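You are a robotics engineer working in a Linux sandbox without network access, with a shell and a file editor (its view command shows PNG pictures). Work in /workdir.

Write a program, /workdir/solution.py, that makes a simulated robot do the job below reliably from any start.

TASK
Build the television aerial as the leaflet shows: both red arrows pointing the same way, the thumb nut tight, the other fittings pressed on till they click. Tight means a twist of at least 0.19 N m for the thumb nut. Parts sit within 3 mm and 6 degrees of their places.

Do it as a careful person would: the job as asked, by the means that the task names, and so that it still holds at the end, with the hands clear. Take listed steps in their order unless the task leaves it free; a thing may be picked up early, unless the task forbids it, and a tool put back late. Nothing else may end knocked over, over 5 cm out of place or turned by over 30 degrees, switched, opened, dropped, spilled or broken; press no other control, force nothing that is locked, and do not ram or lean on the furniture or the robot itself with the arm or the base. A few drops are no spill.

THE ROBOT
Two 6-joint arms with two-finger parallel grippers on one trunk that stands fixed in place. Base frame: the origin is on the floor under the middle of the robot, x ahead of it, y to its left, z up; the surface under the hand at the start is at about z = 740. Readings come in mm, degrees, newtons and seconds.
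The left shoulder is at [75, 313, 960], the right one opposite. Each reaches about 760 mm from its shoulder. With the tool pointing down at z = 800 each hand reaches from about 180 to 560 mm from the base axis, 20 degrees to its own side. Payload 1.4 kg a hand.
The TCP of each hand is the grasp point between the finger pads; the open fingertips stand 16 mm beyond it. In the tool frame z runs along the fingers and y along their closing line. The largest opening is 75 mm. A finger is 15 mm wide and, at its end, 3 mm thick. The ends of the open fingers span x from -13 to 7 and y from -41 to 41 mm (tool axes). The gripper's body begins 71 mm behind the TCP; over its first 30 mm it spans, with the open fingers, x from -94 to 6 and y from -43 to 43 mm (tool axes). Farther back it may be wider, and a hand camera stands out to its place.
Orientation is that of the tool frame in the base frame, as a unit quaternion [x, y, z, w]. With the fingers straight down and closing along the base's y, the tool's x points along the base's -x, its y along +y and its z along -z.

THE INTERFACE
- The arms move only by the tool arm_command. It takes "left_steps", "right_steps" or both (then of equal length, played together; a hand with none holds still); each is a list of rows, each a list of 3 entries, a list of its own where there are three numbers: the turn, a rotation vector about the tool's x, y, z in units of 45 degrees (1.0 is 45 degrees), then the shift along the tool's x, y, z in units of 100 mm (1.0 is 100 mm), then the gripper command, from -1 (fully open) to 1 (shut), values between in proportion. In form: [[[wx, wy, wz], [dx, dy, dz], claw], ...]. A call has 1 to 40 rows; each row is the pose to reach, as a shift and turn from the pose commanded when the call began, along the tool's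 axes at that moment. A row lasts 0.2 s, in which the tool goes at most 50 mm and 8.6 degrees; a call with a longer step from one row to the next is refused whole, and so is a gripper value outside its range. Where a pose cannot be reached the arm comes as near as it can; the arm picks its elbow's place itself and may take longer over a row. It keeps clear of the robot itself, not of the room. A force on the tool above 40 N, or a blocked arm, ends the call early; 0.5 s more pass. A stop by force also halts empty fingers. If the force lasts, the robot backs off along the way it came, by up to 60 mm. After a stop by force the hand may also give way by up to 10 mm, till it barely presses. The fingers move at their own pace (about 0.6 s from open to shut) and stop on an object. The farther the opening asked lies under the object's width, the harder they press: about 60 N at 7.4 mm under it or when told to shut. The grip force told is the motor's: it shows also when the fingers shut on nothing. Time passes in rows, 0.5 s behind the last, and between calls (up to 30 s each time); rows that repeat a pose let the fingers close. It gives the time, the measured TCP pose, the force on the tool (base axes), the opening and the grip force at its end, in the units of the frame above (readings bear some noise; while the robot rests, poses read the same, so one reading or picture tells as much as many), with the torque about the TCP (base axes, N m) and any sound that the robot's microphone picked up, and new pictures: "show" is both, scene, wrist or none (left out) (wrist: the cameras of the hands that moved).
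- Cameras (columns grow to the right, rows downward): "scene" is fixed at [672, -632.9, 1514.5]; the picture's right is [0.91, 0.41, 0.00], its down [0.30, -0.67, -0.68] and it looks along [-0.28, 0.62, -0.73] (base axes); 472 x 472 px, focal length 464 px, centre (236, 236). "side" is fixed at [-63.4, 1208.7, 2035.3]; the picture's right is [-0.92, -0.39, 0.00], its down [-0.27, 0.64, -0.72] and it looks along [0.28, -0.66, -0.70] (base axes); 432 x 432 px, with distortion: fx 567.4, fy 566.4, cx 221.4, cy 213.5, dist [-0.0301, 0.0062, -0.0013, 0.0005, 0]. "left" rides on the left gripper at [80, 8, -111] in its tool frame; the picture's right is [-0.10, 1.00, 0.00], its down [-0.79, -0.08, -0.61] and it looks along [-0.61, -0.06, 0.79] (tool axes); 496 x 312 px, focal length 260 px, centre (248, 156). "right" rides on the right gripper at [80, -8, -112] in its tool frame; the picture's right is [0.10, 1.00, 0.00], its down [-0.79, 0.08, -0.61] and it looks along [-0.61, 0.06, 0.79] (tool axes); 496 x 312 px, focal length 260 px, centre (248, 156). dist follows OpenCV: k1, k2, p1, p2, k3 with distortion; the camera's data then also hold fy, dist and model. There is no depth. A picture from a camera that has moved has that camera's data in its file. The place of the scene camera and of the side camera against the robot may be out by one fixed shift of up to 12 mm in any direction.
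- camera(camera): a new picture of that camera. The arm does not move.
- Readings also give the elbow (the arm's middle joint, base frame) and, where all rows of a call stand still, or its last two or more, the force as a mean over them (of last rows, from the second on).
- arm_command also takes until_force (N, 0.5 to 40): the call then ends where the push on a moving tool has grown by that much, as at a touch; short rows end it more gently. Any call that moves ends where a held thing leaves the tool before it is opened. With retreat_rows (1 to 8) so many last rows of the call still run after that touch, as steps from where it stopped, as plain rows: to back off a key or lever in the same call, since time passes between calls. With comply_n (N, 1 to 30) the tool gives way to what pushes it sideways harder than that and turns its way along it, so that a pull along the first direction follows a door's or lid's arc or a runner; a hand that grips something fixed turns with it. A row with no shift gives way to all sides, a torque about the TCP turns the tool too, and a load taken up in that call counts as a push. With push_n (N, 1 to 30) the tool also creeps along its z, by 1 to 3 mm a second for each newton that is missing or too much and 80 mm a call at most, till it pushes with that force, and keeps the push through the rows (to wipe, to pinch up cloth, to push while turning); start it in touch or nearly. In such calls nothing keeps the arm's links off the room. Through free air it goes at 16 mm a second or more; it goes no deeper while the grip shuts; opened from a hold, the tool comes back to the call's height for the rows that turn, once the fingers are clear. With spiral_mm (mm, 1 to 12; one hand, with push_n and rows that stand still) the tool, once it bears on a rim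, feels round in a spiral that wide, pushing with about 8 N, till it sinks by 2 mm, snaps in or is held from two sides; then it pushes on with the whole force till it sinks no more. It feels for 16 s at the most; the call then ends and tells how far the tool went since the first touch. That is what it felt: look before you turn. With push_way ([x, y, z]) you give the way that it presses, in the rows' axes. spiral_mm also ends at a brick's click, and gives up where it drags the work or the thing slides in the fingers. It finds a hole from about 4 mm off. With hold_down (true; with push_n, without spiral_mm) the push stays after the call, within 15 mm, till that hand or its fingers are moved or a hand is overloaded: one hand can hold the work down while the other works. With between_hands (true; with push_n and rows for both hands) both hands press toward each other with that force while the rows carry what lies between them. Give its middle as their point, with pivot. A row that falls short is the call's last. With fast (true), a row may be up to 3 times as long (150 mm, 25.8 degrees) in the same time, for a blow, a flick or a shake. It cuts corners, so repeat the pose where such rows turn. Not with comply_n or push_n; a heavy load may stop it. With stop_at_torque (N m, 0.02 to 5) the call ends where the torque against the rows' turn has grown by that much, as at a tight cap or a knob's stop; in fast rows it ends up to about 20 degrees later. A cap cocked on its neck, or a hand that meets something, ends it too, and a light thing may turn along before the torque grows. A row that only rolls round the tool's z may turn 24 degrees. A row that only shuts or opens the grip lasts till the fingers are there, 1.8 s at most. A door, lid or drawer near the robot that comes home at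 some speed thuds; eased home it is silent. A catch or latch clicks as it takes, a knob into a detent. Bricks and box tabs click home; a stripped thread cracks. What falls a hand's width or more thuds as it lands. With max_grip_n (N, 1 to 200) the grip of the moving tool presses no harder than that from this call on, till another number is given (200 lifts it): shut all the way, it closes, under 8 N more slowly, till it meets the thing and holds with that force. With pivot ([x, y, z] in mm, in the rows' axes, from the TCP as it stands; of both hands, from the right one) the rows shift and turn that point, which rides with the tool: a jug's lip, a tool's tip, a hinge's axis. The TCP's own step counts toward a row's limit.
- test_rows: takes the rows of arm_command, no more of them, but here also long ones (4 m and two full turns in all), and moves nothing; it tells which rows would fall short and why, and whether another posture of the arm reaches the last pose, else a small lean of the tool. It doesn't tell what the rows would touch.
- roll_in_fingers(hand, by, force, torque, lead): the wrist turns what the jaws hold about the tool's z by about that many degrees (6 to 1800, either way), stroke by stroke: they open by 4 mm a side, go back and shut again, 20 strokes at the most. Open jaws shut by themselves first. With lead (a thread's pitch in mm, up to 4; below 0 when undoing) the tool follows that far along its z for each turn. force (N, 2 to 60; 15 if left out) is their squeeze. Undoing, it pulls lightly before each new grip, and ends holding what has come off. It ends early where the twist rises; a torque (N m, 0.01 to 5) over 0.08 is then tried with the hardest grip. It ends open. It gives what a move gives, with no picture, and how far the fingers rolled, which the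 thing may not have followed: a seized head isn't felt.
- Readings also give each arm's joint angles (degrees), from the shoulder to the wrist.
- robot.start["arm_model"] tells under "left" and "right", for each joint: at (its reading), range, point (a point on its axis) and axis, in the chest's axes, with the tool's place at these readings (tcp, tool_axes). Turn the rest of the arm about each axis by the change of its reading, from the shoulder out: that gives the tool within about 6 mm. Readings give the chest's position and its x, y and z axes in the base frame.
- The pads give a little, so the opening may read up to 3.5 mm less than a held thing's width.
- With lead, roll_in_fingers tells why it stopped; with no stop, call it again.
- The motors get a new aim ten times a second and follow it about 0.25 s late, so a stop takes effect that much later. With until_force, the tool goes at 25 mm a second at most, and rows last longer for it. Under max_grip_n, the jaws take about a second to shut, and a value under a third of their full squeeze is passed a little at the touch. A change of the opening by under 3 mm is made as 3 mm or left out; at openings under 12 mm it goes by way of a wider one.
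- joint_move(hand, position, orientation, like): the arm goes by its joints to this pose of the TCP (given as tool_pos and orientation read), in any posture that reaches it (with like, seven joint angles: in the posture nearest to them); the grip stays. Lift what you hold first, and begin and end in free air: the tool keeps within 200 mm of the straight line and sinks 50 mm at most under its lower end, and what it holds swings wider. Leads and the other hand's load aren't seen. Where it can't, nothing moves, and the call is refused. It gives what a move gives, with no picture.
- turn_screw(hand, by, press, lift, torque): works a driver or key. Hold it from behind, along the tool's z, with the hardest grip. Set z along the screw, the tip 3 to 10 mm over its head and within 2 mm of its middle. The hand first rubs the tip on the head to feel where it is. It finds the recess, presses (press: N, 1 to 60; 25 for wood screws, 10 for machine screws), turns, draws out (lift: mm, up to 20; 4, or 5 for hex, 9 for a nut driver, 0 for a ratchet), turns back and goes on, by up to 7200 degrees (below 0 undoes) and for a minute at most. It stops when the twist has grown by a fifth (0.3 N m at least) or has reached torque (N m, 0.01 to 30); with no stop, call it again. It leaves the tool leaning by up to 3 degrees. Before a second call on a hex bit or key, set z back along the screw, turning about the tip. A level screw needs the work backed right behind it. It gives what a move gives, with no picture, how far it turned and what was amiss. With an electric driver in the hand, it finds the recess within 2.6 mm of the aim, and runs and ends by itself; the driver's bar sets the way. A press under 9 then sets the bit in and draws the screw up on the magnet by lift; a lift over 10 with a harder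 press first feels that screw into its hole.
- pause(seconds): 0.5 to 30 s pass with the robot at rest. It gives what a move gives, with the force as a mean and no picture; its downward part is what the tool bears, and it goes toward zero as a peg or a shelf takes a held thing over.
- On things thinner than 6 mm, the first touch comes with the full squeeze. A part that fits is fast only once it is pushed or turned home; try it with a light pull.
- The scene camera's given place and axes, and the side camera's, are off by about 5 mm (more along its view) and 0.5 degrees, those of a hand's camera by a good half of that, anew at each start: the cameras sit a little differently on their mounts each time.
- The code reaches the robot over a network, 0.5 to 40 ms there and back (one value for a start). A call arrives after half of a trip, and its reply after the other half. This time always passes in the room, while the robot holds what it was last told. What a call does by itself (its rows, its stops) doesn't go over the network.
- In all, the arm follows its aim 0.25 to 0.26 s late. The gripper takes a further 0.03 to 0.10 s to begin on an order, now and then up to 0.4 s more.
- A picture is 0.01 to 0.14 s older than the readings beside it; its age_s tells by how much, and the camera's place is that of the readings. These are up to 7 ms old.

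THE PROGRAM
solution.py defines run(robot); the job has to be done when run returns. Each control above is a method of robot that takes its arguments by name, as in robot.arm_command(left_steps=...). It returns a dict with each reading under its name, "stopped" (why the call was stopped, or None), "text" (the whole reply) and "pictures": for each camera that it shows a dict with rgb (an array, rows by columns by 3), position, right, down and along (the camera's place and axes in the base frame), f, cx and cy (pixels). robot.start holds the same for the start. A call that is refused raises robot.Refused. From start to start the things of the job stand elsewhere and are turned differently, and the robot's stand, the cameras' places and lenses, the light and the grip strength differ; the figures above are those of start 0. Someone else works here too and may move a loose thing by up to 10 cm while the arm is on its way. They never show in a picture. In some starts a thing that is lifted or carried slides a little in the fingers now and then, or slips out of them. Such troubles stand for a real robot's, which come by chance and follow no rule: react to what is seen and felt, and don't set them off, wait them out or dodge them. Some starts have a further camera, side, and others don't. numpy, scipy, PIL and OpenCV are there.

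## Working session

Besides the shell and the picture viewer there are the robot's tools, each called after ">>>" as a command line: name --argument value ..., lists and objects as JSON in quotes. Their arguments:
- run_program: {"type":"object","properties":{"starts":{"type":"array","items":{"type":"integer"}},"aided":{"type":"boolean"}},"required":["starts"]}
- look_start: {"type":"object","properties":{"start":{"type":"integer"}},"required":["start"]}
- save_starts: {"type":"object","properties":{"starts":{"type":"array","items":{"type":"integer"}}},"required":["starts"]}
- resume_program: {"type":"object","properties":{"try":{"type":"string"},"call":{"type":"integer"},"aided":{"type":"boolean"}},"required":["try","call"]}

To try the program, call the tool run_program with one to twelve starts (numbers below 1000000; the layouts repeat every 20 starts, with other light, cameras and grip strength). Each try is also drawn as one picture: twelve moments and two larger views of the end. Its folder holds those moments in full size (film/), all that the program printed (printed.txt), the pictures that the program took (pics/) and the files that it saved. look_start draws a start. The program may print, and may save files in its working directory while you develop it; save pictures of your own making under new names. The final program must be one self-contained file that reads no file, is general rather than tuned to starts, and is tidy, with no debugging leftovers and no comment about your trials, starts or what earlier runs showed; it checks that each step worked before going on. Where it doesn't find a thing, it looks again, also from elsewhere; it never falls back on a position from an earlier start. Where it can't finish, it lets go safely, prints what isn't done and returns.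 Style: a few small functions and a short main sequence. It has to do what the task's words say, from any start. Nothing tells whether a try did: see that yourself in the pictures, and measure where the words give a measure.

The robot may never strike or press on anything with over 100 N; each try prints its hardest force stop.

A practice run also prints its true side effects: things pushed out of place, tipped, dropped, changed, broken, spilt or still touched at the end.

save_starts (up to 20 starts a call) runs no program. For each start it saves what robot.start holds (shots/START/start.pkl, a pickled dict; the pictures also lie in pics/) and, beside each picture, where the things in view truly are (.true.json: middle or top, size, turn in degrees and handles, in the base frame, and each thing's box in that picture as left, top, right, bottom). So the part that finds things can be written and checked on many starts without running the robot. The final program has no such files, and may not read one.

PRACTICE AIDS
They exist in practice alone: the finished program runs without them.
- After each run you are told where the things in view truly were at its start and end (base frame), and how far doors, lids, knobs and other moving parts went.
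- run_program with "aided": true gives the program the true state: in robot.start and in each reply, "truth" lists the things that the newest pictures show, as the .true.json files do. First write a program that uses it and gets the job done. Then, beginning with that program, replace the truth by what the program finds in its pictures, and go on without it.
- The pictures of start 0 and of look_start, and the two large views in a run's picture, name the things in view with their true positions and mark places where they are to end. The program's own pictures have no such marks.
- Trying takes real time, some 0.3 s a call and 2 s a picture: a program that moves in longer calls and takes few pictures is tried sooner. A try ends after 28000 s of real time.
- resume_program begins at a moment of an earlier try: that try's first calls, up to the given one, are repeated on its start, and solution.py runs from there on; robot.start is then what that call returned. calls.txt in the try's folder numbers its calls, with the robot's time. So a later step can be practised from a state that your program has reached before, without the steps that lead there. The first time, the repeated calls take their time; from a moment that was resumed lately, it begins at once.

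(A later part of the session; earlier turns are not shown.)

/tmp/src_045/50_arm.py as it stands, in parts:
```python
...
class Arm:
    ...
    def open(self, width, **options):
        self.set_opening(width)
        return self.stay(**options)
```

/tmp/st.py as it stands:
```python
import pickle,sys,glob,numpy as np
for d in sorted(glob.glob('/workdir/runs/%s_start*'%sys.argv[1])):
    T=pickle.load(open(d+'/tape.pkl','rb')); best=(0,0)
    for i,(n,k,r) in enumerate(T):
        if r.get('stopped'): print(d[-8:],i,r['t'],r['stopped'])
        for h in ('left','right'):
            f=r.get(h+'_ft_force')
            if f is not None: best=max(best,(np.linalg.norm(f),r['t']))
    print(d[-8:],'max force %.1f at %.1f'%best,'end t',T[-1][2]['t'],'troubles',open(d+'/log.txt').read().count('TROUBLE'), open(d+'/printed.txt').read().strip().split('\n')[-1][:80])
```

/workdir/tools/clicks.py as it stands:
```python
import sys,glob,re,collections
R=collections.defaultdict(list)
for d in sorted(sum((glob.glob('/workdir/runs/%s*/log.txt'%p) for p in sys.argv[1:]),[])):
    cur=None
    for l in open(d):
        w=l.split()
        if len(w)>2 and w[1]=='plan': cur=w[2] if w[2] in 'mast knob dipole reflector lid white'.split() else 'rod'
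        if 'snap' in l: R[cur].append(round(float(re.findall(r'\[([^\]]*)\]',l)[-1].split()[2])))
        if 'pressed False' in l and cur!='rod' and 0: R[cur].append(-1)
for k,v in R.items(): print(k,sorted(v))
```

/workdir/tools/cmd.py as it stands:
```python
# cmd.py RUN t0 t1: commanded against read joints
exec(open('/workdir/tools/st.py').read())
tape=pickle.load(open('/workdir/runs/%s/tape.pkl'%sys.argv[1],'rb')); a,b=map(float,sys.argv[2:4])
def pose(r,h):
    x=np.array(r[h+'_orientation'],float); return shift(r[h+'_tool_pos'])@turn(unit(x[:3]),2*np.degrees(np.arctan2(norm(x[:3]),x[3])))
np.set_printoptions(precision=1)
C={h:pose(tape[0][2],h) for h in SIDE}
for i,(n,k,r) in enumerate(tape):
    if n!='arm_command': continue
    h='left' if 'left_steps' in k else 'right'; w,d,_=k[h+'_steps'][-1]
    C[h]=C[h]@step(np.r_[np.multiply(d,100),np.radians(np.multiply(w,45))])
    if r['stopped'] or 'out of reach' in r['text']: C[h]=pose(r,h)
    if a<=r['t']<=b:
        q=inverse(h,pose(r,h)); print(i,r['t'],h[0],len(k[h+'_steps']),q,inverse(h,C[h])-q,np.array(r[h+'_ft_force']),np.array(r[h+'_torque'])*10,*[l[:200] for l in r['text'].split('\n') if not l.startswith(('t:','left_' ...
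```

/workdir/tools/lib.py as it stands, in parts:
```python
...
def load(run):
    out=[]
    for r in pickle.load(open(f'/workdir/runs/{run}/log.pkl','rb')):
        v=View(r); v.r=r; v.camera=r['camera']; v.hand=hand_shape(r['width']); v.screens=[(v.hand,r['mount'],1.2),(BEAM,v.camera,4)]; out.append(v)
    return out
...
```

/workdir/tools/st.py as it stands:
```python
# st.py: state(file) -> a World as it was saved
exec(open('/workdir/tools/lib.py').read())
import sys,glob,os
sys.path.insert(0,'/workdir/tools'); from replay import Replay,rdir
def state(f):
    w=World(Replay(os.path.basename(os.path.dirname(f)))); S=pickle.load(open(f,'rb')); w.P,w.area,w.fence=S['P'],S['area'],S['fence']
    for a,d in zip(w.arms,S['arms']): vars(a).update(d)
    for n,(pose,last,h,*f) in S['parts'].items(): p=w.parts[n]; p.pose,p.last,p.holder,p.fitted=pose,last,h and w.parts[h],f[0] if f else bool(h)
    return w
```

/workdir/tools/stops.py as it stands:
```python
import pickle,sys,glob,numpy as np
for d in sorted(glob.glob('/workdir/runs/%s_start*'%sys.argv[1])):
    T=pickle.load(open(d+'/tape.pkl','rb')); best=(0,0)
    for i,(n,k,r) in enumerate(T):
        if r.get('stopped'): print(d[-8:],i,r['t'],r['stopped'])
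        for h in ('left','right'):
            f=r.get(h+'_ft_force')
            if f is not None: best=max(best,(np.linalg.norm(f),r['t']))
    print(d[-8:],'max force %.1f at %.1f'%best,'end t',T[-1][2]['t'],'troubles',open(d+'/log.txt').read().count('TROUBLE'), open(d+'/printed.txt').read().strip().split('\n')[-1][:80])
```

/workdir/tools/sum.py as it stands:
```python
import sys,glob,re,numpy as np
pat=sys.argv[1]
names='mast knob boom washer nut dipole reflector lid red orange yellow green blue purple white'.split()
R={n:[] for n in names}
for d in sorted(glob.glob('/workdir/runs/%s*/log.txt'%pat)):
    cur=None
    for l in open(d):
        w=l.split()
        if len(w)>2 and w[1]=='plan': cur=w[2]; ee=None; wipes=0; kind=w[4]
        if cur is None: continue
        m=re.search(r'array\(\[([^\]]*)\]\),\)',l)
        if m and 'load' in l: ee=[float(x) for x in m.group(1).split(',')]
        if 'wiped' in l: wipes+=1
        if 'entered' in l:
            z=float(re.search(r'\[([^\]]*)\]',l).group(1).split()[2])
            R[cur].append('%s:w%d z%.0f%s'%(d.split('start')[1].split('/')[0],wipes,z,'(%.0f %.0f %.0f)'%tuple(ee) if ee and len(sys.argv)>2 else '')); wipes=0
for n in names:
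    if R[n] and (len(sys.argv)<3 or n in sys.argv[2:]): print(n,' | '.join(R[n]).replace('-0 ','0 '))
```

```bash
cd /workdir; python tools/stops.py 046 | cut -c1-150; python tools/sum.py 046 | cut -c1-130; python tools/clicks.py 046; ./seg 41 "SAVED reflector" "SAVED lid" 150 | tail -8; grep -B4 -A3 "TROUBLE the knob" runs/046_start47/log.txt | sed 's/  */ /g; s/\[ /[/g' | cut -c1-150;  ./seg 47 "SAVED green" "SAVED blue" 150
```

```text
_start40 max force 22.2 at 1388.8 end t 1556.3 troubles 0 rss 350 MB cpu 285 s wall 1337 s
_start41 max force 16.6 at 210.0 end t 1178.6 troubles 0 rss 227 MB cpu 203 s wall 1093 s
_start42 max force 22.3 at 1185.3 end t 1395.8 troubles 0 rss 266 MB cpu 227 s wall 1234 s
_start45 max force 21.3 at 904.7 end t 1212.4 troubles 0 rss 336 MB cpu 203 s wall 1123 s
_start46 313 719.0 stopped in row 9 (right hand): the held thing left the tool; the commanded pose is now the measured one
_start46 max force 16.9 at 650.1 end t 1244.8 troubles 1 rss 289 MB cpu 218 s wall 1150 s
_start47 max force 26.2 at 1391.0 end t 1612.4 troubles 2 rss 276 MB cpu 258 s wall 1395 s
_start48 max force 21.6 at 813.1 end t 1197.6 troubles 0 rss 307 MB cpu 214 s wall 1132 s
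_start54 max force 23.1 at 870.7 end t 1207.4 troubles 0 rss 316 MB cpu 203 s wall 1110 s
mast 40:w1 z1 | 41:w1 z0 | 42:w0 z0 | 45:w0 z3 | 46:w0 z1 | 47:w0 z1 | 48:w0 z0 | 54:w0 z4
knob 40:w0 z1 | 41:w0 z0 | 42:w0 z0 | 45:w0 z0 | 46:w0 z0 | 47:w0 z2 | 48:w0 z0 | 54:w0 z2
boom 40:w0 z1 | 41:w0 z2 | 42:w0 z1 | 45:w1 z2 | 46:w0 z1 | 47:w1 z0 | 48:w0 z2 | 54:w0 z2
washer 40:w0 z2 | 41:w0 z-1 | 42:w0 z0 | 45:w0 z-1 | 46:w0 z-2 | 47:w0 z-1 | 48:w0 z0 | 54:w0 z-0
dipole 40:w0 z-1 | 41:w0 z-1 | 42:w2 z-1 | 45:w0 z-1 | 46:w0 z0 | 47:w0 z0 | 48:w0 z-1 | 54:w0 z0
reflector 40:w0 z2 | 41:w0 z0 | 42:w2 z2 | 45:w0 z0 | 46:w0 z2 | 47:w1 z1 | 48:w0 z1 | 54:w0 z1
lid 40:w0 z-1 | 41:w0 z0 | 42:w0 z-1 | 45:w0 z-2 | 46:w0 z-1 | 47:w0 z-1 | 48:w0 z0 | 54:w0 z-2
red 40:w0 z-2 | 41:w0 z-1 | 42:w1 z-1 | 45:w2 z-2 | 46:w0 z-1 | 47:w2 z1 | 48:w0 z-1 | 54:w0 z-1
orange 40:w0 z0 | 41:w0 z-1 | 42:w0 z-1 | 45:w0 z-1 | 46:w6 z1 | 47:w0 z-1 | 48:w1 z-1 | 54:w0 z-1
yellow 40:w0 z-2 | 41:w0 z-1 | 42:w2 z-3 | 45:w1 z-3 | 46:w0 z-1 | 47:w0 z-1 | 48:w1 z-2 | 54:w1 z-1
green 40:w1 z-2 | 41:w0 z-1 | 42:w1 z-3 | 45:w1 z-2 | 46:w0 z-1 | 47:w1 z-1 | 48:w0 z-2 | 54:w0 z-1
blue 40:w1 z-2 | 41:w0 z-1 | 42:w0 z-2 | 45:w0 z-2 | 46:w0 z-2 | 47:w6 z0 | 47:w1 z-2 | 48:w1 z-3 | 54:w1 z-2
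purple 40:w0 z-1 | 41:w0 z-1 | 42:w0 z-1 | 45:w0 z-1 | 46:w0 z-1 | 47:w1 z-2 | 48:w3 z-2 | 54:w1 z-1
white 40:w0 z-1 | 41:w0 z-1 | 42:w0 z-1 | 45:w0 z-1 | 46:w0 z0 | 47:w0 z0 | 48:w0 z0 | 54:w1 z0
mast [8, 13, 14, 14, 14, 14, 15, 16]
knob [1, 14, 14, 14, 16, 16, 17, 17]
dipole [15, 16, 16, 16, 16, 17, 17, 18]
reflector [12, 12, 13, 14, 14, 14, 14, 16]
lid [7, 8, 9, 9, 9, 9, 12, 14]
rod [4, 6, 7, 8, 8, 11, 12, 12, 12, 12, 13, 13, 13, 13, 13, 13, 13, 13, 13, 13, 14, 14, 14, 14, 14, 14, 14, 14, 14, 14, 14, 14, 15, 15, 15, 15, 15, 15, 15, 16, 16, 16, 16, 16, 17, 19, 19, 20]
white [10, 10, 11, 12, 14, 15, 15, 16]
 732.4 load #96 foot0.79 boom0.81 dipo0.40 lid0.92 [0.06 0.07 -0.1 -0.05 0.7 -0.35] 47.0 E[-0.8 -0.2 -0.5]
 736.5 above [-0.87 -0.58 0.87 -0.01 0.01 0.17] [0.12 -0.01 0.21 -0.25 0.02 0.3 ]
 744.2 ! right None ['heard: snap'] False [-0.8 -1.1 12.3] 47.0
 745.5 ! right None ['heard: pop'] False [1 1.3 0.3] 47.0
 745.5 pressed True [0.65 0.49 0.31 -1.22 -0.9 0.18]
 745.5 entered [0.65 0.49 0.31 -1.22 -0.9 0.18] [1 1.3 0.3]
 748.4 confirm True #97 foot0.70 boom0.76 dipo0.59 lid0.93 [-0.02 -0.13 -0.32 -0.09 -0.06 0.5 ]
 748.4 SITS lid(469 -102 897 y80 t1) T(471 -101 898 y80 t0 z891) [-0.02 -0.13 -0.32 -0.09 -0.06 0.5 ]
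 185.0 load #29 knob0.93 [0. 0.47 0.2 0.34 0.48 0.06] 22.8
 197.8 examine True knob(449 -220 748 y0 t0) T(452 -223 748 y149 t0 z740) #31 q0.88 lead2.40 odds3.0 n2
 197.8 plan knob right final 23.2 [39.2, 39.2] [12. 49. 87. 44. 0. -3.] [30. 59. 61. 60. -0. 62.] cpu0.1
 201.9 see #32 foot0.67 knob0.87
 201.9 TROUBLE the knob isn't where it was knob(449 -219 748 y0 t0) T(452 -223 748 y149 t0 z740)
 206.1 examine True knob(448 -219 748 y1 t0) T(452 -223 748 y149 t0 z740) #33 q0.85 lead4.43 odds1.5 n1
 206.1 plan knob right final 23.2 [39.2, 39.2] [14. 40. 103. 35. -10. -77.] [33. 53. 71. 57. 10. 95.] cpu0.3
 210.2 see #34 foot0.69 knob0.76
1167.3 examine True blue(283 340 753 y-7 t124) T(289 334 753 y172 t125 z740) #155 q0.64 lead2.77 odds4.6 n2
1167.3 plan blue left ('stage' array([510 307 761]) np.float64(0.0)) 20 [36 36] [7 24 131 24 -0 14] [-10 60 68 55 -18 80] cpu1.4
1175.3 see #156 foot0.70 blue0.59
1176.8 see #157 foot0.65 blue0.65
1180.5 hold 19.4 [0 -0.5 4.5] [2.1 -0 2.53 0 0.07 -0 ]
1183.1 load #158 foot0.71 blue0.58 [0.01 0.04 0.05 0.37 -0.34 -0.02] 19.4
1188.5 load #159 blue0.64 [0.1 -0.02 -0.07 0.02 0.46 0.1 ] 19.4
1201.6 examine True blue(511 318 754 y-41 t90) T(515 314 755 y87 t90 z748) #161 q0.61 lead1.46 odds1.7 n2
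1201.6 plan blue left final 20 [36 36] [19 73 50 68 32 -68] [-5 15 121 20 53 59] cpu0.6
1211.5 see #162 blue0.55
1212.9 see #163 blue0.57
1216.5 hold 19.0 [2.2 1.3 1.3] [0.92 0 -0.37 0 -0.22 -0 ]
1219.0 load #164 blue0.71 [-0.79 -0.49 -2.46 -1.27 5.43 -0.2 ] 19.0
1227.7 load #165 boom0.72 blue0.66 [-0.23 -0.51 -2.48 -1.4 5.16 -0.07] 19.0 E[0.7 -3.5 0.9]
1229.3 load #166 boom0.62 blue0.61 [-0.19 -0.49 -2.64 -1.45 5.95 0.11] 19.0 E[0.9 -3.7 0.2]
1230.8 above [0.36 0.25 -0.61 0.34 -0.29 -0.04] [-0.04 0 -0.45 0.89 -0.2 0.05]
1245.1 pressed False [1.35 0.92 0.47 -0.88 0.41 0.42]
1245.1 rim [1.35 0.92 0.47 -0.88 0.41 0.42] [-2.2 0.3 2.5] T(402 136 884 y103 t7 z870)
1255.7 wiped [2.64 0.29 1.34 0.23 -0.88 -0.25] [-1.7 -0.4 0.8]
1267.2 pressed False [0.96 1.03 0.24 -0.99 0.6 0.64]
1267.2 rim [0.96 1.03 0.24 -0.99 0.6 0.64] [0.6 -1.4 1.6] T(402 136 884 y103 t7 z871)
1270.3 load #167 boom0.63 blue0.65 [0.11 -0.46 -2.62 -1.45 5.83 0.07] 18.7 E[0.4 -3.8 0.6]
1273.7 above [-0.07 -0.37 0.65 0.16 -0.05 0.11] [0.02 0.33 -0.33 0.36 0.06 0.22]
1282.3 wiped [1.86 3.18 6.18 0.36 -1.54 -0.17] [-2.4 1 2.7]
1282.3 rim [1.86 3.18 6.18 0.36 -1.54 -0.17] [-2.4 1 2.7] T(406 140 889 y103 t9 z875)
1293.6 wiped [2.64 4.2 6.26 1.32 -0.92 -0.05] [0.6 0.9 2.4]
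1293.6 rim [2.64 4.2 6.26 1.32 -0.92 -0.05] [0.6 0.9 2.4] T(406 138 889 y102 t9 z874)
1296.3 load #168 boom0.63 blue0.64 [0.29 -0.44 -2.61 -1.48 5.5 -0 ] 18.7 E[0.5 -4.5 0.5]
1298.9 above [-0.22 0.12 0.27 0.01 -0.02 -0.1 ] [-0.06 -0.06 0.16 -0.31 -0.09 -0.26]
1307.6 wiped [0.56 0.46 5.57 0.37 -0.93 0.3 ] [0.7 2.2 1.6]
1318.3 pressed False [-2.11 1.62 5.09 0.24 -0.58 0.36]
1318.3 rim [-2.11 1.62 5.09 0.24 -0.58 0.36] [1 0.2 2.4] T(402 140 888 y102 t8 z874)
1329.8 wiped [0.3 1.5 5.74 0.29 -1.05 -0.26] [-1.8 0.5 2.7]
1340.4 pressed False [-0.77 1.51 5.36 -1.72 -0.73 0.29]
1340.4 rim [-0.77 1.51 5.36 -1.72 -0.73 0.29] [3.5 1.2 0 ] T(403 140 889 y103 t8 z875)
1343.1 load #169 boom0.61 blue0.63 [0.46 -0.43 -2.58 -1.49 5.3 0.02] 18.7 E[0.2 -4.6 0.9]
1346.2 above [0.58 -0.03 0.19 0.07 -0.15 -0.04] [0.04 0.01 -0.1 0.28 -0.11 0.1 ]
1357.5 wiped [1.52 1.35 1.49 0.94 -0.45 0.06] [-1.1 -2.4 -0.9]
1369.8 pressed False [1.53 1.39 0.08 1.56 -1.28 1.16]
1369.8 entered [1.53 1.39 0.08 1.56 -1.28 1.16] [0.8 0.7 2.5]
1372.7 confirm True #170 foot0.93 boom0.60 blue0.64 [-0.06 -0.02 1.2 -0.4 0.03 -0.05]
1377.9 see #171 foot0.74 boom0.68 blue0.67
1392.3 pressed False None
1394.5 tamped False [0.08 -0.22 1.19 -0.46 0.69 0.58] T(403 135 883 y103 t0 z871)
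1394.5 TROUBLE the blue isn't home blue(399 139 884 y103 t0) T(403 135 883 y103 t0 z871)
1398.0 plan blue left final 14 [30 30] [-23 28 89 54 -6 -36] [-23 29 88 55 -6 -35] cpu0.2
1401.8 see #172 foot0.78 mast0.61 boom0.80 blue0.76
1403.3 see #173 foot0.81 mast0.63 boom0.79 blue0.71
1407.0 hold 13.3 [-0.8 -0.2 2.9] [0 1.84 1 -0.17 -0 -0 ]
1409.7 fast False [-1.88 -3.08 7.57 -0.51 0.62 0.27] T(406 134 890 y103 t1 z877)
1410.8 load #174 foot0.92 mast0.70 boom0.80 blue0.67 [0 -0.6 -0.79 1.05 -0.62 0.05] 13.3 E[0.4 0.2 -0.7]
1412.6 load #175 foot0.86 mast0.68 boom0.79 blue0.71 [-0.07 -0.9 -1.27 1.39 -0.51 -0.01] 13.3 E[0.8 0.3 -0.1]
1417.0 above [0.43 1.19 -2.08 -0.01 0.08 -0.13] [0.02 0.23 -0.83 0.66 -0.07 -0.09]
1430.3 pressed False [-0.17 -1.23 4.78 -0.15 -0.23 0.26]
1430.3 rim [-0.17 -1.23 4.78 -0.15 -0.23 0.26] [4.1 -1.6 -0.8] T(402 134 889 y103 t1 z875)
1440.5 wiped [-0.71 -1.1 0.06 -1.04 0.01 -0.3 ] [3.8 -0.8 0.6]
1446.7 ! left None ['heard: snap'] False [1.9 -1.5 14 ] 13.3
1448.0 pressed True [0.76 -1.79 -1.69 -0.82 -0.09 0.04]
1448.0 entered [0.76 -1.79 -1.69 -0.82 -0.09 0.04] [0 -0.3 -0.9]
1450.9 confirm True #176 foot0.83 mast0.58 boom0.80 blue0.76 [0.06 -0.07 -0.65 -0.4 0.25 -0.27]
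1450.9 SITS blue(398 139 883 y103 t1) T(403 135 882 y103 t0 z870) [0.06 -0.07 -0.65 -0.4 0.25 -0.27]
```

```bash
cd /workdir && grep -H "heard" runs/03[5-9]_*/log.txt runs/04*_*/log.txt | grep -v "\['heard: snap'\]" | sed 's/runs\///; s/\/log.txt//; s/  */ /g' | cut -c1-170; python tools/cmd.py 046_start41 736 749 | cut -c1-150; python - <<'E'
import pickle
T=pickle.load(open('/workdir/runs/046_start41/tape.pkl','rb'))
for n,k,r in T:
    if 745<r['t']<746: print(r['text'][:1500].split('truth')[0])
E
```

```text
037_start20: 830.9 ! right stopped in row 6 (right hand): the held thing left the tool; the commanded pose is now the measured one ['heard: thud'] False [-0.3 0.2 -0.3] 0
039_start26: 888.3 ! left stopped in row 8 (left hand): the held thing left the tool; the commanded pose is now the measured one ['heard: thud'] False [-2.6 -0.4 -1.2] 0.
039_start27: 666.6 ! right stopped in row 6 (right hand): the held thing left the tool; the commanded pose is now the measured one ['heard: thud'] False [-0.8 0.3 -1.4] 0
044_start36: 839.2 ! right stopped in row 6 (right hand): the held thing left the tool; the commanded pose is now the measured one ['heard: thud'] False [ 0.3 -0.5 -0.7] 
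045_start36: 877.6 ! left stopped in row 6 (left hand): the held thing left the tool; the commanded pose is now the measured one ['heard: thud'] False [-0.5 -1.4 -1.4] 0.
046_start41: 745.5 ! right None ['heard: pop'] False [1. 1.3 0.3] 47.0
046_start46: 719.0 ! right stopped in row 9 (right hand): the held thing left the tool; the commanded pose is now the measured one ['heard: thud'] False [ 3.1 -0.3 1. ] 0
357 736.5 r 2 [ 26.1  42.3  59.   70.8 -11.4 -52. ] [-0.1 -0.3  0.5 -0.4  0.  -0. ] [-1.3 -0.1 -0.2] [0.5 0.2 0.2]
358 739.2 r 11 [ 26.2  41.7  61.6  68.4 -11.4 -52. ] [-0.1  0.1  0.9 -0.9  0.1  0.1] [1.1 0.8 3.3] [-0.2 -0.1  0.3]
359 740.3 r 3 [ 26.2  41.7  61.6  68.5 -11.4 -51.9] [-0.1  0.2  0.2 -0.3  0.1  0.1] [ 1.3  0.5 -0.3] [ 0.  -0.1  0.3]
360 741.6 r 4 [ 26.2  41.4  62.5  67.7 -11.5 -51.9] [-0.1  2.2  1.1  0.3 -0.4 -0. ] [-1.7 -0.8  5.6] [-0.3  0.  -0.3]
361 742.9 r 4 [ 26.2  41.   63.4  67.  -11.4 -51.9] [-0.1  3.3  1.7  0.3 -0.6 -0.1] [-1.5 -0.9  9.4] [-0.6  0.3  0. ]
362 744.2 r 4 [ 26.3  40.5  64.6  66.  -11.5 -51.9] [-0.1  4.1  1.8  0.5 -0.6  0. ] [-0.8 -1.1 12.3] [-2.4  6.1  0.6] heard: snap
363 745.5 r 4 [ 26.4  40.1  64.2  66.2 -11.3 -51.7] [-0.1 -0.2  0.9 -0.6 -0.3 -0.2] [1.  1.3 0.3] [-0.2  0.  -0.3] heard: pop
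364 746.5 r 1 [ 26.3  40.2  64.6  65.8 -11.4 -51.8] [-0.1 -0.2  0.6 -0.2 -0.3 -0.1] [ 0.4  0.5 -0.4] [-0.1  0.3 -0.3]
365 748.4 r 7 [ 25.1  38.9  56.8  75.  -11.6 -52.9] [ 0.1 -0.1 -0.6  0.2  0.1 -0. ] [-0.2  0.6 -0.9] [-0.2  0.2  0. ]Traceback (most recent call last):
  File "<stdin>", line 4, in <module>
KeyError: 't'
```

```bash
cd /workdir && python - <<'E'
import pickle,glob,collections
C=collections.Counter()
for d in sorted(glob.glob('/workdir/runs/04[4-6]_start*')):
    T=pickle.load(open(d+'/tape.pkl','rb')); last={}
    for n,k,r in T:
        for l in r.get('text','').split('\n'):
            if 'heard' in l: C[l]+=1
        for t in r.get('truth') or []: last[t['name']]=t
    a,b=last['dipole lid'],last['loop dipole']
    print(d[-11:],a['centre'][2],b['centre'][2],a['foot_top_z'],b['foot_top_z'],a['tilt'],end=' | ')
print(); print(C); print([k for k in r if k not in('pictures',)])
E
grep -n "clicked" src/*.py; head -12 src/10_geometry.py; ./seg 35 "SAVED reflector" "SAVED lid" 150 | tail -12
```

```text
044_start26 897.0 882.0 [890.0, 903.0] [870.0, 894.0] 0 | 044_start27 897.0 882.0 [890.0, 903.0] [870.0, 894.0] 0 | 044_start33 897.0 882.0 [890.0, 903.0] [870.0, 894.0] 0 | 044_start35 898.0 882.0 [891.0, 904.0] [870.0, 894.0] 0 | 044_start36 772.0 882.0 [748.0, 796.0] [870.0, 894.0] 90 | 044_start37 897.0 882.0 [890.0, 903.0] [870.0, 894.0] 0 | 044_start38 754.0 760.0 [748.0, 761.0] [748.0, 772.0] 0 | 044_start39 754.0 760.0 [748.0, 761.0] [748.0, 772.0] 0 | 045_start24 897.0 882.0 [890.0, 903.0] [870.0, 894.0] 0 | 045_start29 897.0 882.0 [890.0, 903.0] [870.0, 894.0] 0 | 045_start30 897.0 882.0 [890.0, 903.0] [870.0, 894.0] 0 | 045_start31 897.0 882.0 [890.0, 903.0] [870.0, 894.0] 0 | 045_start36 897.0 882.0 [890.0, 903.0] [870.0, 894.0] 0 | 045_start38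 897.0 882.0 [890.0, 903.0] [870.0, 894.0] 0 | 045_start39 897.0 882.0 [890.0, 903.0] [870.0, 894.0] 0 | 045_start43 897.0 882.0 [890.0, 903.0] [870.0, 894.0] 0 | 046_start40 897.0 882.0 [890.0, 903.0] [870.0, 894.0] 0 | 046_start41 898.0 882.0 [891.0, 904.0] [870.0, 894.0] 0 | 046_start42 897.0 882.0 [890.0, 903.0] [870.0, 894.0] 0 | 046_start45 897.0 882.0 [890.0, 903.0] [870.0, 894.0] 0 | 046_start46 897.0 882.0 [890.0, 903.0] [870.0, 894.0] 0 | 046_start47 897.0 882.0 [890.0, 903.0] [870.0, 894.0] 0 | 046_start48 897.0 882.0 [890.0, 903.0] [870.0, 894.0] 0 | 046_start54 897.0 882.0 [890.0, 903.0] [870.0, 894.0] 0 | 
Counter({'heard: snap': 260, 'heard: thud': 3, 'heard: pop': 1})
['stopped', 'text', 't', 'left_tool_pos', 'left_orientation', 'left_ft_force', 'left_torque', 'left_width', 'left_gripper_force', 'left_joint angles', 'left_elbow', 'right_tool_pos', 'right_orientation', 'right_ft_force', 'right_torque', 'right_width', 'right_gripper_force', 'right_joint angles', 'right_elbow', "right joints allow a turn about the tool's z of", 'chest position', 'chest axes', 'truth']
src/50_arm.py:28:        self.read, self.load, self.claw, self.clicked = None, None, -1.0, False
src/50_arm.py:42:        self.clicked |= any(line.startswith('heard') and ('snap' in line or 'click' in line) for line in reply['text'].splitlines())
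src/82_hands.py:193:    arm.clicked = False
src/82_hands.py:214:        if arm.clicked or arm.tool[2, 3] < level - 9 or not arm.bear(-force * Z, point):
src/82_hands.py:217:    return arm.clicked
src/82_hands.py:232:            arm.clicked = False
src/82_hands.py:237:            world.put(part, part.pose @ shift(-height(world, part) * arm.clicked * Z), spread(.5, .5, 1, 1, 1, 1), part.base)
src/82_hands.py:238:            return arm.clicked
src/82_hands.py:270:        home = arm.clicked or not part.catch
src/82_hands.py:273:    home = home or arm.clicked
src/89_job.py:20:        leg.arm.clicked = False
"""Builds the set-top aerial with two arms, guided by the cameras on the hands.

Lengths are in mm, angles in degrees, poses are 4 x 4 matrices in the base frame.
"""
import itertools

import cv2
import numpy as np

TABLE = 740.0
BOARD = 748.0
X, Y, Z = np.eye(3)
 827.3 load #118 lid0.70 [0.56 -0.1 0.06 -0.11 -0.03 -0.03] 46.9
 835.5 load #119 foot0.64 boom0.72 dipo0.53 lid0.74 [0.6 -0.07 -0.06 -0.13 0.56 0 ] 46.9 E[0.2 0.1 -0.6]
 837.2 load #120 foot0.73 boom0.69 dipo0.39 lid0.77 [0.64 -0.07 -0.2 -0.11 0.61 -0.02] 46.9 E[0.4 -0.9 -0.8]
 841.6 above [1.14 -0.05 1.3 -0.08 0.06 0.03] [-0.16 -0.14 0.52 -0.33 -0.1 -0.12]
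 856.3 pressed False [-1.2 -0.99 -0.16 -0.62 0.67 0.19]
 856.3 entered [-1.2 -0.99 -0.16 -0.62 0.67 0.19] [-1.8 -0.5 1.1]
 859.3 confirm True #121 foot0.78 boom0.68 dipo0.38 lid0.88 [-0.12 0.05 0.35 -0.29 0.08 0.63]
 865.0 see #122 foot0.87 mast0.79 boom0.73 dipo0.55 lid0.75
 868.9 ! right None ['heard: snap'] False [2.9 0.8 4.3] 0.0
 870.2 pressed True None
 872.2 tamped True [-0.07 0.32 -0 -0.19 0.4 0.27] T(471 -115 898 y-96 t0 z891)
 872.2 SITS lid(474 -113 897 y84 t1) T(471 -115 898 y-96 t0 z891) [-0.07 0.32 -0 -0.19 0.4 0.27]
```

```bash
cd /workdir && python - <<'E'
import pickle,glob,collections
for d,a,b in (('044_start35',835,900),('046_start41',730,760)):
    T=pickle.load(open('/workdir/runs/%s/tape.pkl'%d,'rb')); last=None
    for n,k,r in T:
        for t in r.get('truth') or []:
            if t['name']=='dipole lid' and r.get('t',0)>a:
                s=str({k:v for k,v in t.items() if k in('centre','foot_top_z','tilt','yaw')})
                if s!=last: print(d,r['t'],s); last=s; full=t
print(full)
E
python tools/cmd.py 044_start35 841 873 | cut -c1-150; cat runs/044_start35/printed.txt | tail -3 | cut -c1-300
```

```text
044_start35 835.5 {'centre': [473.0, -119.0, 922.0], 'yaw': -97.0, 'tilt': 1, 'foot_top_z': [915.0, 929.0]}
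044_start35 837.2 {'centre': [471.0, -116.0, 906.0], 'yaw': -97.0, 'tilt': 0, 'foot_top_z': [899.0, 912.0]}
044_start35 838.8 {'centre': [472.0, -115.0, 904.0], 'yaw': -97.0, 'tilt': 1, 'foot_top_z': [897.0, 911.0]}
044_start35 839.8 {'centre': [471.0, -114.0, 904.0], 'yaw': -96.0, 'tilt': 1, 'foot_top_z': [897.0, 911.0]}
044_start35 840.7 {'centre': [470.0, -114.0, 904.0], 'yaw': -96.0, 'tilt': 1, 'foot_top_z': [897.0, 911.0]}
044_start35 841.6 {'centre': [471.0, -114.0, 905.0], 'yaw': -96.0, 'tilt': 1, 'foot_top_z': [899.0, 912.0]}
044_start35 844.4 {'centre': [471.0, -115.0, 898.0], 'yaw': -96.0, 'tilt': 0, 'foot_top_z': [892.0, 905.0]}
044_start35 848.2 {'centre': [471.0, -115.0, 898.0], 'yaw': -96.0, 'tilt': 0, 'foot_top_z': [891.0, 905.0]}
044_start35 849.5 {'centre': [471.0, -115.0, 898.0], 'yaw': -96.0, 'tilt': 0, 'foot_top_z': [891.0, 904.0]}
044_start35 850.9 {'centre': [471.0, -115.0, 898.0], 'yaw': -96.0, 'tilt': 1, 'foot_top_z': [891.0, 904.0]}
044_start35 852.2 {'centre': [471.0, -115.0, 898.0], 'yaw': -96.0, 'tilt': 0, 'foot_top_z': [891.0, 904.0]}
044_start35 854.9 {'centre': [471.0, -115.0, 897.0], 'yaw': -96.0, 'tilt': 0, 'foot_top_z': [891.0, 904.0]}
044_start35 856.3 {'centre': [471.0, -115.0, 898.0], 'yaw': -96.0, 'tilt': 0, 'foot_top_z': [891.0, 905.0]}
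044_start35 857.2 {'centre': [471.0, -115.0, 898.0], 'yaw': -96.0, 'tilt': 0, 'foot_top_z': [891.0, 904.0]}
044_start35 868.9 {'centre': [471.0, -116.0, 898.0], 'yaw': -96.0, 'tilt': 0, 'foot_top_z': [891.0, 904.0]}
044_start35 870.2 {'centre': [471.0, -115.0, 898.0], 'yaw': -96.0, 'tilt': 0, 'foot_top_z': [891.0, 904.0]}
044_start35 995.3 {'centre': [471.0, -116.0, 898.0], 'yaw': -96.0, 'tilt': 0, 'foot_top_z': [891.0, 904.0]}
044_start35 1002.9 {'centre': [471.0, -115.0, 898.0], 'yaw': -96.0, 'tilt': 0, 'foot_top_z': [891.0, 904.0]}
044_start35 1114.8 {'centre': [471.0, -116.0, 898.0], 'yaw': -96.0, 'tilt': 0, 'foot_top_z': [891.0, 904.0]}
044_start35 1120.2 {'centre': [471.0, -115.0, 898.0], 'yaw': -96.0, 'tilt': 0, 'foot_top_z': [891.0, 904.0]}
044_start35 1160.1 {'centre': [471.0, -115.0, 898.0], 'yaw': -96.0, 'tilt': 0, 'foot_top_z': [892.0, 905.0]}
044_start35 1164.2 {'centre': [471.0, -115.0, 898.0], 'yaw': -96.0, 'tilt': 0, 'foot_top_z': [891.0, 905.0]}
044_start35 1164.9 {'centre': [471.0, -115.0, 898.0], 'yaw': -96.0, 'tilt': 0, 'foot_top_z': [891.0, 904.0]}
044_start35 1258.8 {'centre': [471.0, -115.0, 898.0], 'yaw': -96.0, 'tilt': 0, 'foot_top_z': [892.0, 905.0]}
044_start35 1260.1 {'centre': [471.0, -115.0, 898.0], 'yaw': -96.0, 'tilt': 0, 'foot_top_z': [891.0, 904.0]}
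044_start35 1276.5 {'centre': [471.0, -115.0, 898.0], 'yaw': -96.0, 'tilt': 0, 'foot_top_z': [892.0, 905.0]}
044_start35 1277.8 {'centre': [471.0, -115.0, 898.0], 'yaw': -96.0, 'tilt': 0, 'foot_top_z': [891.0, 904.0]}
044_start35 1298.6 {'centre': [471.0, -115.0, 898.0], 'yaw': -96.0, 'tilt': 0, 'foot_top_z': [892.0, 905.0]}
044_start35 1300.0 {'centre': [471.0, -115.0, 898.0], 'yaw': -96.0, 'tilt': 0, 'foot_top_z': [891.0, 904.0]}
044_start35 1316.8 {'centre': [471.0, -115.0, 898.0], 'yaw': -96.0, 'tilt': 0, 'foot_top_z': [891.0, 905.0]}
044_start35 1318.1 {'centre': [471.0, -115.0, 898.0], 'yaw': -96.0, 'tilt': 0, 'foot_top_z': [891.0, 904.0]}
044_start35 1339.7 {'centre': [471.0, -115.0, 898.0], 'yaw': -96.0, 'tilt': 0, 'foot_top_z': [892.0, 905.0]}
044_start35 1341.1 {'centre': [471.0, -115.0, 898.0], 'yaw': -96.0, 'tilt': 0, 'foot_top_z': [891.0, 904.0]}
044_start35 1360.2 {'centre': [471.0, -115.0, 898.0], 'yaw': -96.0, 'tilt': 0, 'foot_top_z': [891.0, 905.0]}
044_start35 1361.6 {'centre': [471.0, -115.0, 898.0], 'yaw': -96.0, 'tilt': 0, 'foot_top_z': [891.0, 904.0]}
044_start35 1506.4 {'centre': [471.0, -115.0, 898.0], 'yaw': -96.0, 'tilt': 0, 'foot_top_z': [892.0, 905.0]}
044_start35 1511.7 {'centre': [471.0, -115.0, 898.0], 'yaw': -96.0, 'tilt': 0, 'foot_top_z': [891.0, 905.0]}
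044_start35 1512.9 {'centre': [471.0, -115.0, 898.0], 'yaw': -96.0, 'tilt': 0, 'foot_top_z': [891.0, 904.0]}
044_start35 1591.7 {'centre': [471.0, -115.0, 898.0], 'yaw': -96.0, 'tilt': 0, 'foot_top_z': [892.0, 905.0]}
044_start35 1604.0 {'centre': [471.0, -115.0, 898.0], 'yaw': -96.0, 'tilt': 0, 'foot_top_z': [891.0, 904.0]}
044_start35 1614.8 {'centre': [471.0, -115.0, 898.0], 'yaw': -96.0, 'tilt': 0, 'foot_top_z': [892.0, 905.0]}
044_start35 1621.5 {'centre': [472.0, -115.0, 898.0], 'yaw': -96.0, 'tilt': 0, 'foot_top_z': [891.0, 905.0]}
044_start35 1622.2 {'centre': [471.0, -115.0, 898.0], 'yaw': -96.0, 'tilt': 0, 'foot_top_z': [891.0, 904.0]}
044_start35 1653.0 {'centre': [471.0, -115.0, 898.0], 'yaw': -96.0, 'tilt': 0, 'foot_top_z': [892.0, 905.0]}
044_start35 1659.7 {'centre': [471.0, -115.0, 898.0], 'yaw': -96.0, 'tilt': 0, 'foot_top_z': [891.0, 904.0]}
044_start35 1772.4 {'centre': [471.0, -115.0, 898.0], 'yaw': -96.0, 'tilt': 0, 'foot_top_z': [892.0, 905.0]}
044_start35 1777.8 {'centre': [471.0, -115.0, 898.0], 'yaw': -96.0, 'tilt': 0, 'foot_top_z': [891.0, 904.0]}
046_start41 730.6 {'centre': [470.0, -100.0, 923.0], 'yaw': 80.0, 'tilt': 1, 'foot_top_z': [916.0, 930.0]}
046_start41 732.4 {'centre': [472.0, -102.0, 905.0], 'yaw': 80.0, 'tilt': 1, 'foot_top_z': [898.0, 912.0]}
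046_start41 733.7 {'centre': [472.0, -102.0, 904.0], 'yaw': 80.0, 'tilt': 1, 'foot_top_z': [897.0, 911.0]}
046_start41 734.6 {'centre': [471.0, -101.0, 903.0], 'yaw': 80.0, 'tilt': 1, 'foot_top_z': [896.0, 910.0]}
046_start41 735.5 {'centre': [472.0, -101.0, 903.0], 'yaw': 80.0, 'tilt': 1, 'foot_top_z': [896.0, 910.0]}
046_start41 736.5 {'centre': [472.0, -102.0, 905.0], 'yaw': 80.0, 'tilt': 1, 'foot_top_z': [898.0, 912.0]}
046_start41 739.2 {'centre': [471.0, -101.0, 898.0], 'yaw': 80.0, 'tilt': 1, 'foot_top_z': [891.0, 905.0]}
046_start41 741.6 {'centre': [471.0, -101.0, 898.0], 'yaw': 80.0, 'tilt': 1, 'foot_top_z': [891.0, 904.0]}
046_start41 742.9 {'centre': [471.0, -102.0, 897.0], 'yaw': 80.0, 'tilt': 1, 'foot_top_z': [890.0, 904.0]}
046_start41 744.2 {'centre': [471.0, -102.0, 897.0], 'yaw': 80.0, 'tilt': 2, 'foot_top_z': [890.0, 904.0]}
046_start41 745.5 {'centre': [471.0, -101.0, 898.0], 'yaw': 80.0, 'tilt': 2, 'foot_top_z': [891.0, 905.0]}
046_start41 746.5 {'centre': [471.0, -101.0, 898.0], 'yaw': 80.0, 'tilt': 0, 'foot_top_z': [891.0, 904.0]}
046_start41 929.9 {'centre': [471.0, -101.0, 898.0], 'yaw': 80.0, 'tilt': 0, 'foot_top_z': [892.0, 905.0]}
046_start41 935.1 {'centre': [471.0, -101.0, 898.0], 'yaw': 80.0, 'tilt': 0, 'foot_top_z': [891.0, 904.0]}
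046_start41 968.9 {'centre': [471.0, -101.0, 898.0], 'yaw': 80.0, 'tilt': 0, 'foot_top_z': [892.0, 905.0]}
046_start41 974.2 {'centre': [471.0, -101.0, 898.0], 'yaw': 80.0, 'tilt': 0, 'foot_top_z': [891.0, 905.0]}
046_start41 975.1 {'centre': [471.0, -101.0, 898.0], 'yaw': 80.0, 'tilt': 0, 'foot_top_z': [891.0, 904.0]}
046_start41 1016.6 {'centre': [471.0, -101.0, 898.0], 'yaw': 80.0, 'tilt': 0, 'foot_top_z': [892.0, 905.0]}
046_start41 1019.3 {'centre': [471.0, -100.0, 898.0], 'yaw': 80.0, 'tilt': 0, 'foot_top_z': [892.0, 905.0]}
046_start41 1024.5 {'centre': [471.0, -101.0, 898.0], 'yaw': 80.0, 'tilt': 0, 'foot_top_z': [891.0, 904.0]}
046_start41 1058.4 {'centre': [471.0, -100.0, 898.0], 'yaw': 80.0, 'tilt': 0, 'foot_top_z': [892.0, 905.0]}
046_start41 1063.7 {'centre': [471.0, -101.0, 898.0], 'yaw': 80.0, 'tilt': 0, 'foot_top_z': [892.0, 905.0]}
046_start41 1064.6 {'centre': [471.0, -101.0, 898.0], 'yaw': 80.0, 'tilt': 0, 'foot_top_z': [891.0, 904.0]}
046_start41 1159.2 {'centre': [471.0, -101.0, 898.0], 'yaw': 80.0, 'tilt': 0, 'foot_top_z': [892.0, 905.0]}
046_start41 1160.5 {'centre': [471.0, -100.0, 898.0], 'yaw': 80.0, 'tilt': 0, 'foot_top_z': [892.0, 905.0]}
046_start41 1165.8 {'centre': [471.0, -101.0, 898.0], 'yaw': 80.0, 'tilt': 0, 'foot_top_z': [891.0, 904.0]}
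{'name': 'dipole lid', 'centre': [471.0, -101.0, 898.0], 'size': [36.0, 48.0, 13.0], 'yaw': 80.0, 'tilt': 0, 'foot_top_z': [891.0, 904.0]}
390 841.6 r 2 [ 26.3  39.9  63.   68.3  -9.6 -57.7] [-0.  -0.2  0.3 -0.2 -0.2  0. ] [-1.3  0.6 -0.7] [ 0.3 -0.2 -0.1]
391 844.4 r 11 [ 26.2  39.5  65.4  66.1  -9.4 -57.8] [-0.   0.2  0.9 -0.9 -0.5  0.1] [1.3 0.9 2. ] [ 0.   0.6 -0.2]
392 845.5 r 3 [ 26.2  39.5  65.4  66.2  -9.3 -57.7] [-0.   0.2  0.2 -0.3 -0.5  0. ] [-1.1  0.   1.1] [-0.4  0.4 -0.3]
393 846.9 r 4 [ 26.2  39.6  65.6  66.   -9.4 -57.9] [-0.   2.   1.5 -0.1 -0.5  0.1] [-1.2  0.5  5.8] [-0.2  0.5 -0.1]
394 848.2 r 4 [ 26.2  39.4  66.1  65.6  -9.5 -58. ] [-0.1  3.2  1.7  0.2 -0.7  0. ] [-1.1 -0.4 10.5] [-0.3 -1.6 -0.6]
395 849.5 r 4 [ 26.1  39.5  66.2  65.4  -9.5 -57.9] [ 0.   3.6  2.5 -0.1 -0.8 -0.2] [-1.4 -0.2 11.9] [-1.1 -1.9 -0.4]
396 850.9 r 4 [ 26.1  39.5  66.3  65.4  -9.5 -57.9] [-0.   4.2  2.9 -0.2 -0.9 -0.1] [-0.6  0.2 15.1] [-1.2 -0.9 -0.2]
397 852.2 r 4 [ 26.1  39.7  65.9  65.7  -9.4 -58. ] [-0.1  4.6  3.7 -0.5 -1.1 -0.1] [-2.2 -0.1 15.4] [-1.2 -2.9 -0.4]
398 853.6 r 4 [ 26.1  40.   65.5  66.   -9.4 -58. ] [-0.1  5.2  4.1 -0.7 -1.2 -0.1] [-2.  -1.4 16.6] [-0.8 -3.2 -0.4]
399 854.9 r 4 [ 26.3  40.1  65.6  65.9  -9.1 -57.9] [-0.2  6.3  4.1 -0.4 -1.6 -0.3] [-2.6 -0.5 19.3] [-1.  -2.4 -0.6]
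400 856.3 r 4 [ 26.3  39.7  65.2  66.3  -8.8 -57.9] [-0.1  0.1  0.7 -0.6 -0.5 -0.1] [-1.8 -0.5  1.1] [-0.3 -1.  -0.2]
401 857.2 r 1 [ 26.3  39.5  65.4  66.4  -9.  -57.8] [-0.1  0.3  0.5 -0.7 -0.3 -0.1] [-1.9 -1.4 -0.6] [ 0.1  0.3 -0.2]
402 859.3 r 8 [ 25.3  38.8  56.5  75.9  -9.  -58.7] [-0.1 -0.3 -0.2  0.3 -0.2 -0.2] [-0.3  0.4 -0.7] [ 0.   0.3 -0.1]
403 860.8 r 1 [ 25.2  38.8  56.4  76.1  -9.1 -59.1] [ 0.  -0.2 -0.1  0.1 -0.2  0.1] [ 0.2 -0.2 -0.5] [-0.3  0.1 -0.2]
404 865.0 r 17 [23.5 41.6 54.8 71.6  4.7 28.2] [-0.1 -0.1  0.4 -0.3  0.   0.2] [-1.5 -0.7 -0.9] [0.2 0.1 0. ]
405 867.2 r 7 [23.5 41.8 59.4 67.3  5.  28.4] [ 0.  -0.1  0.4 -0.1  0.1  0.3] [-5.  -2.  -0.7] [ 0.8  0.2 -0.3]
406 868.9 r 6 [23.5 41.7 59.6 66.9  5.  28.4] [ 0.  -0.   1.7 -1.2  0.2  0.4] [2.9 0.8 4.3] [-0.3  0.4 -0.4] heard: snap
407 870.2 r 4 [23.6 41.9 58.9 67.5  5.  28.4] [ 0.  -0.5  1.  -0.6 -0.1  0.2] [-1.3  0.   0. ] [0.1 0.2 0.2]
408 872.2 r 7 [23.5 43.  49.9 75.1  5.  28.3] [-0.  -0.2  0.5  0.   0.1  0.3] [-2.4 -0.2 -0.5] [ 0.2 -0.3  0.1]
Trying again: the boom has shifted too far in the fingers
Trying again: the green doesn't go in
rss 282 MB cpu 272 s wall 1208 s
```

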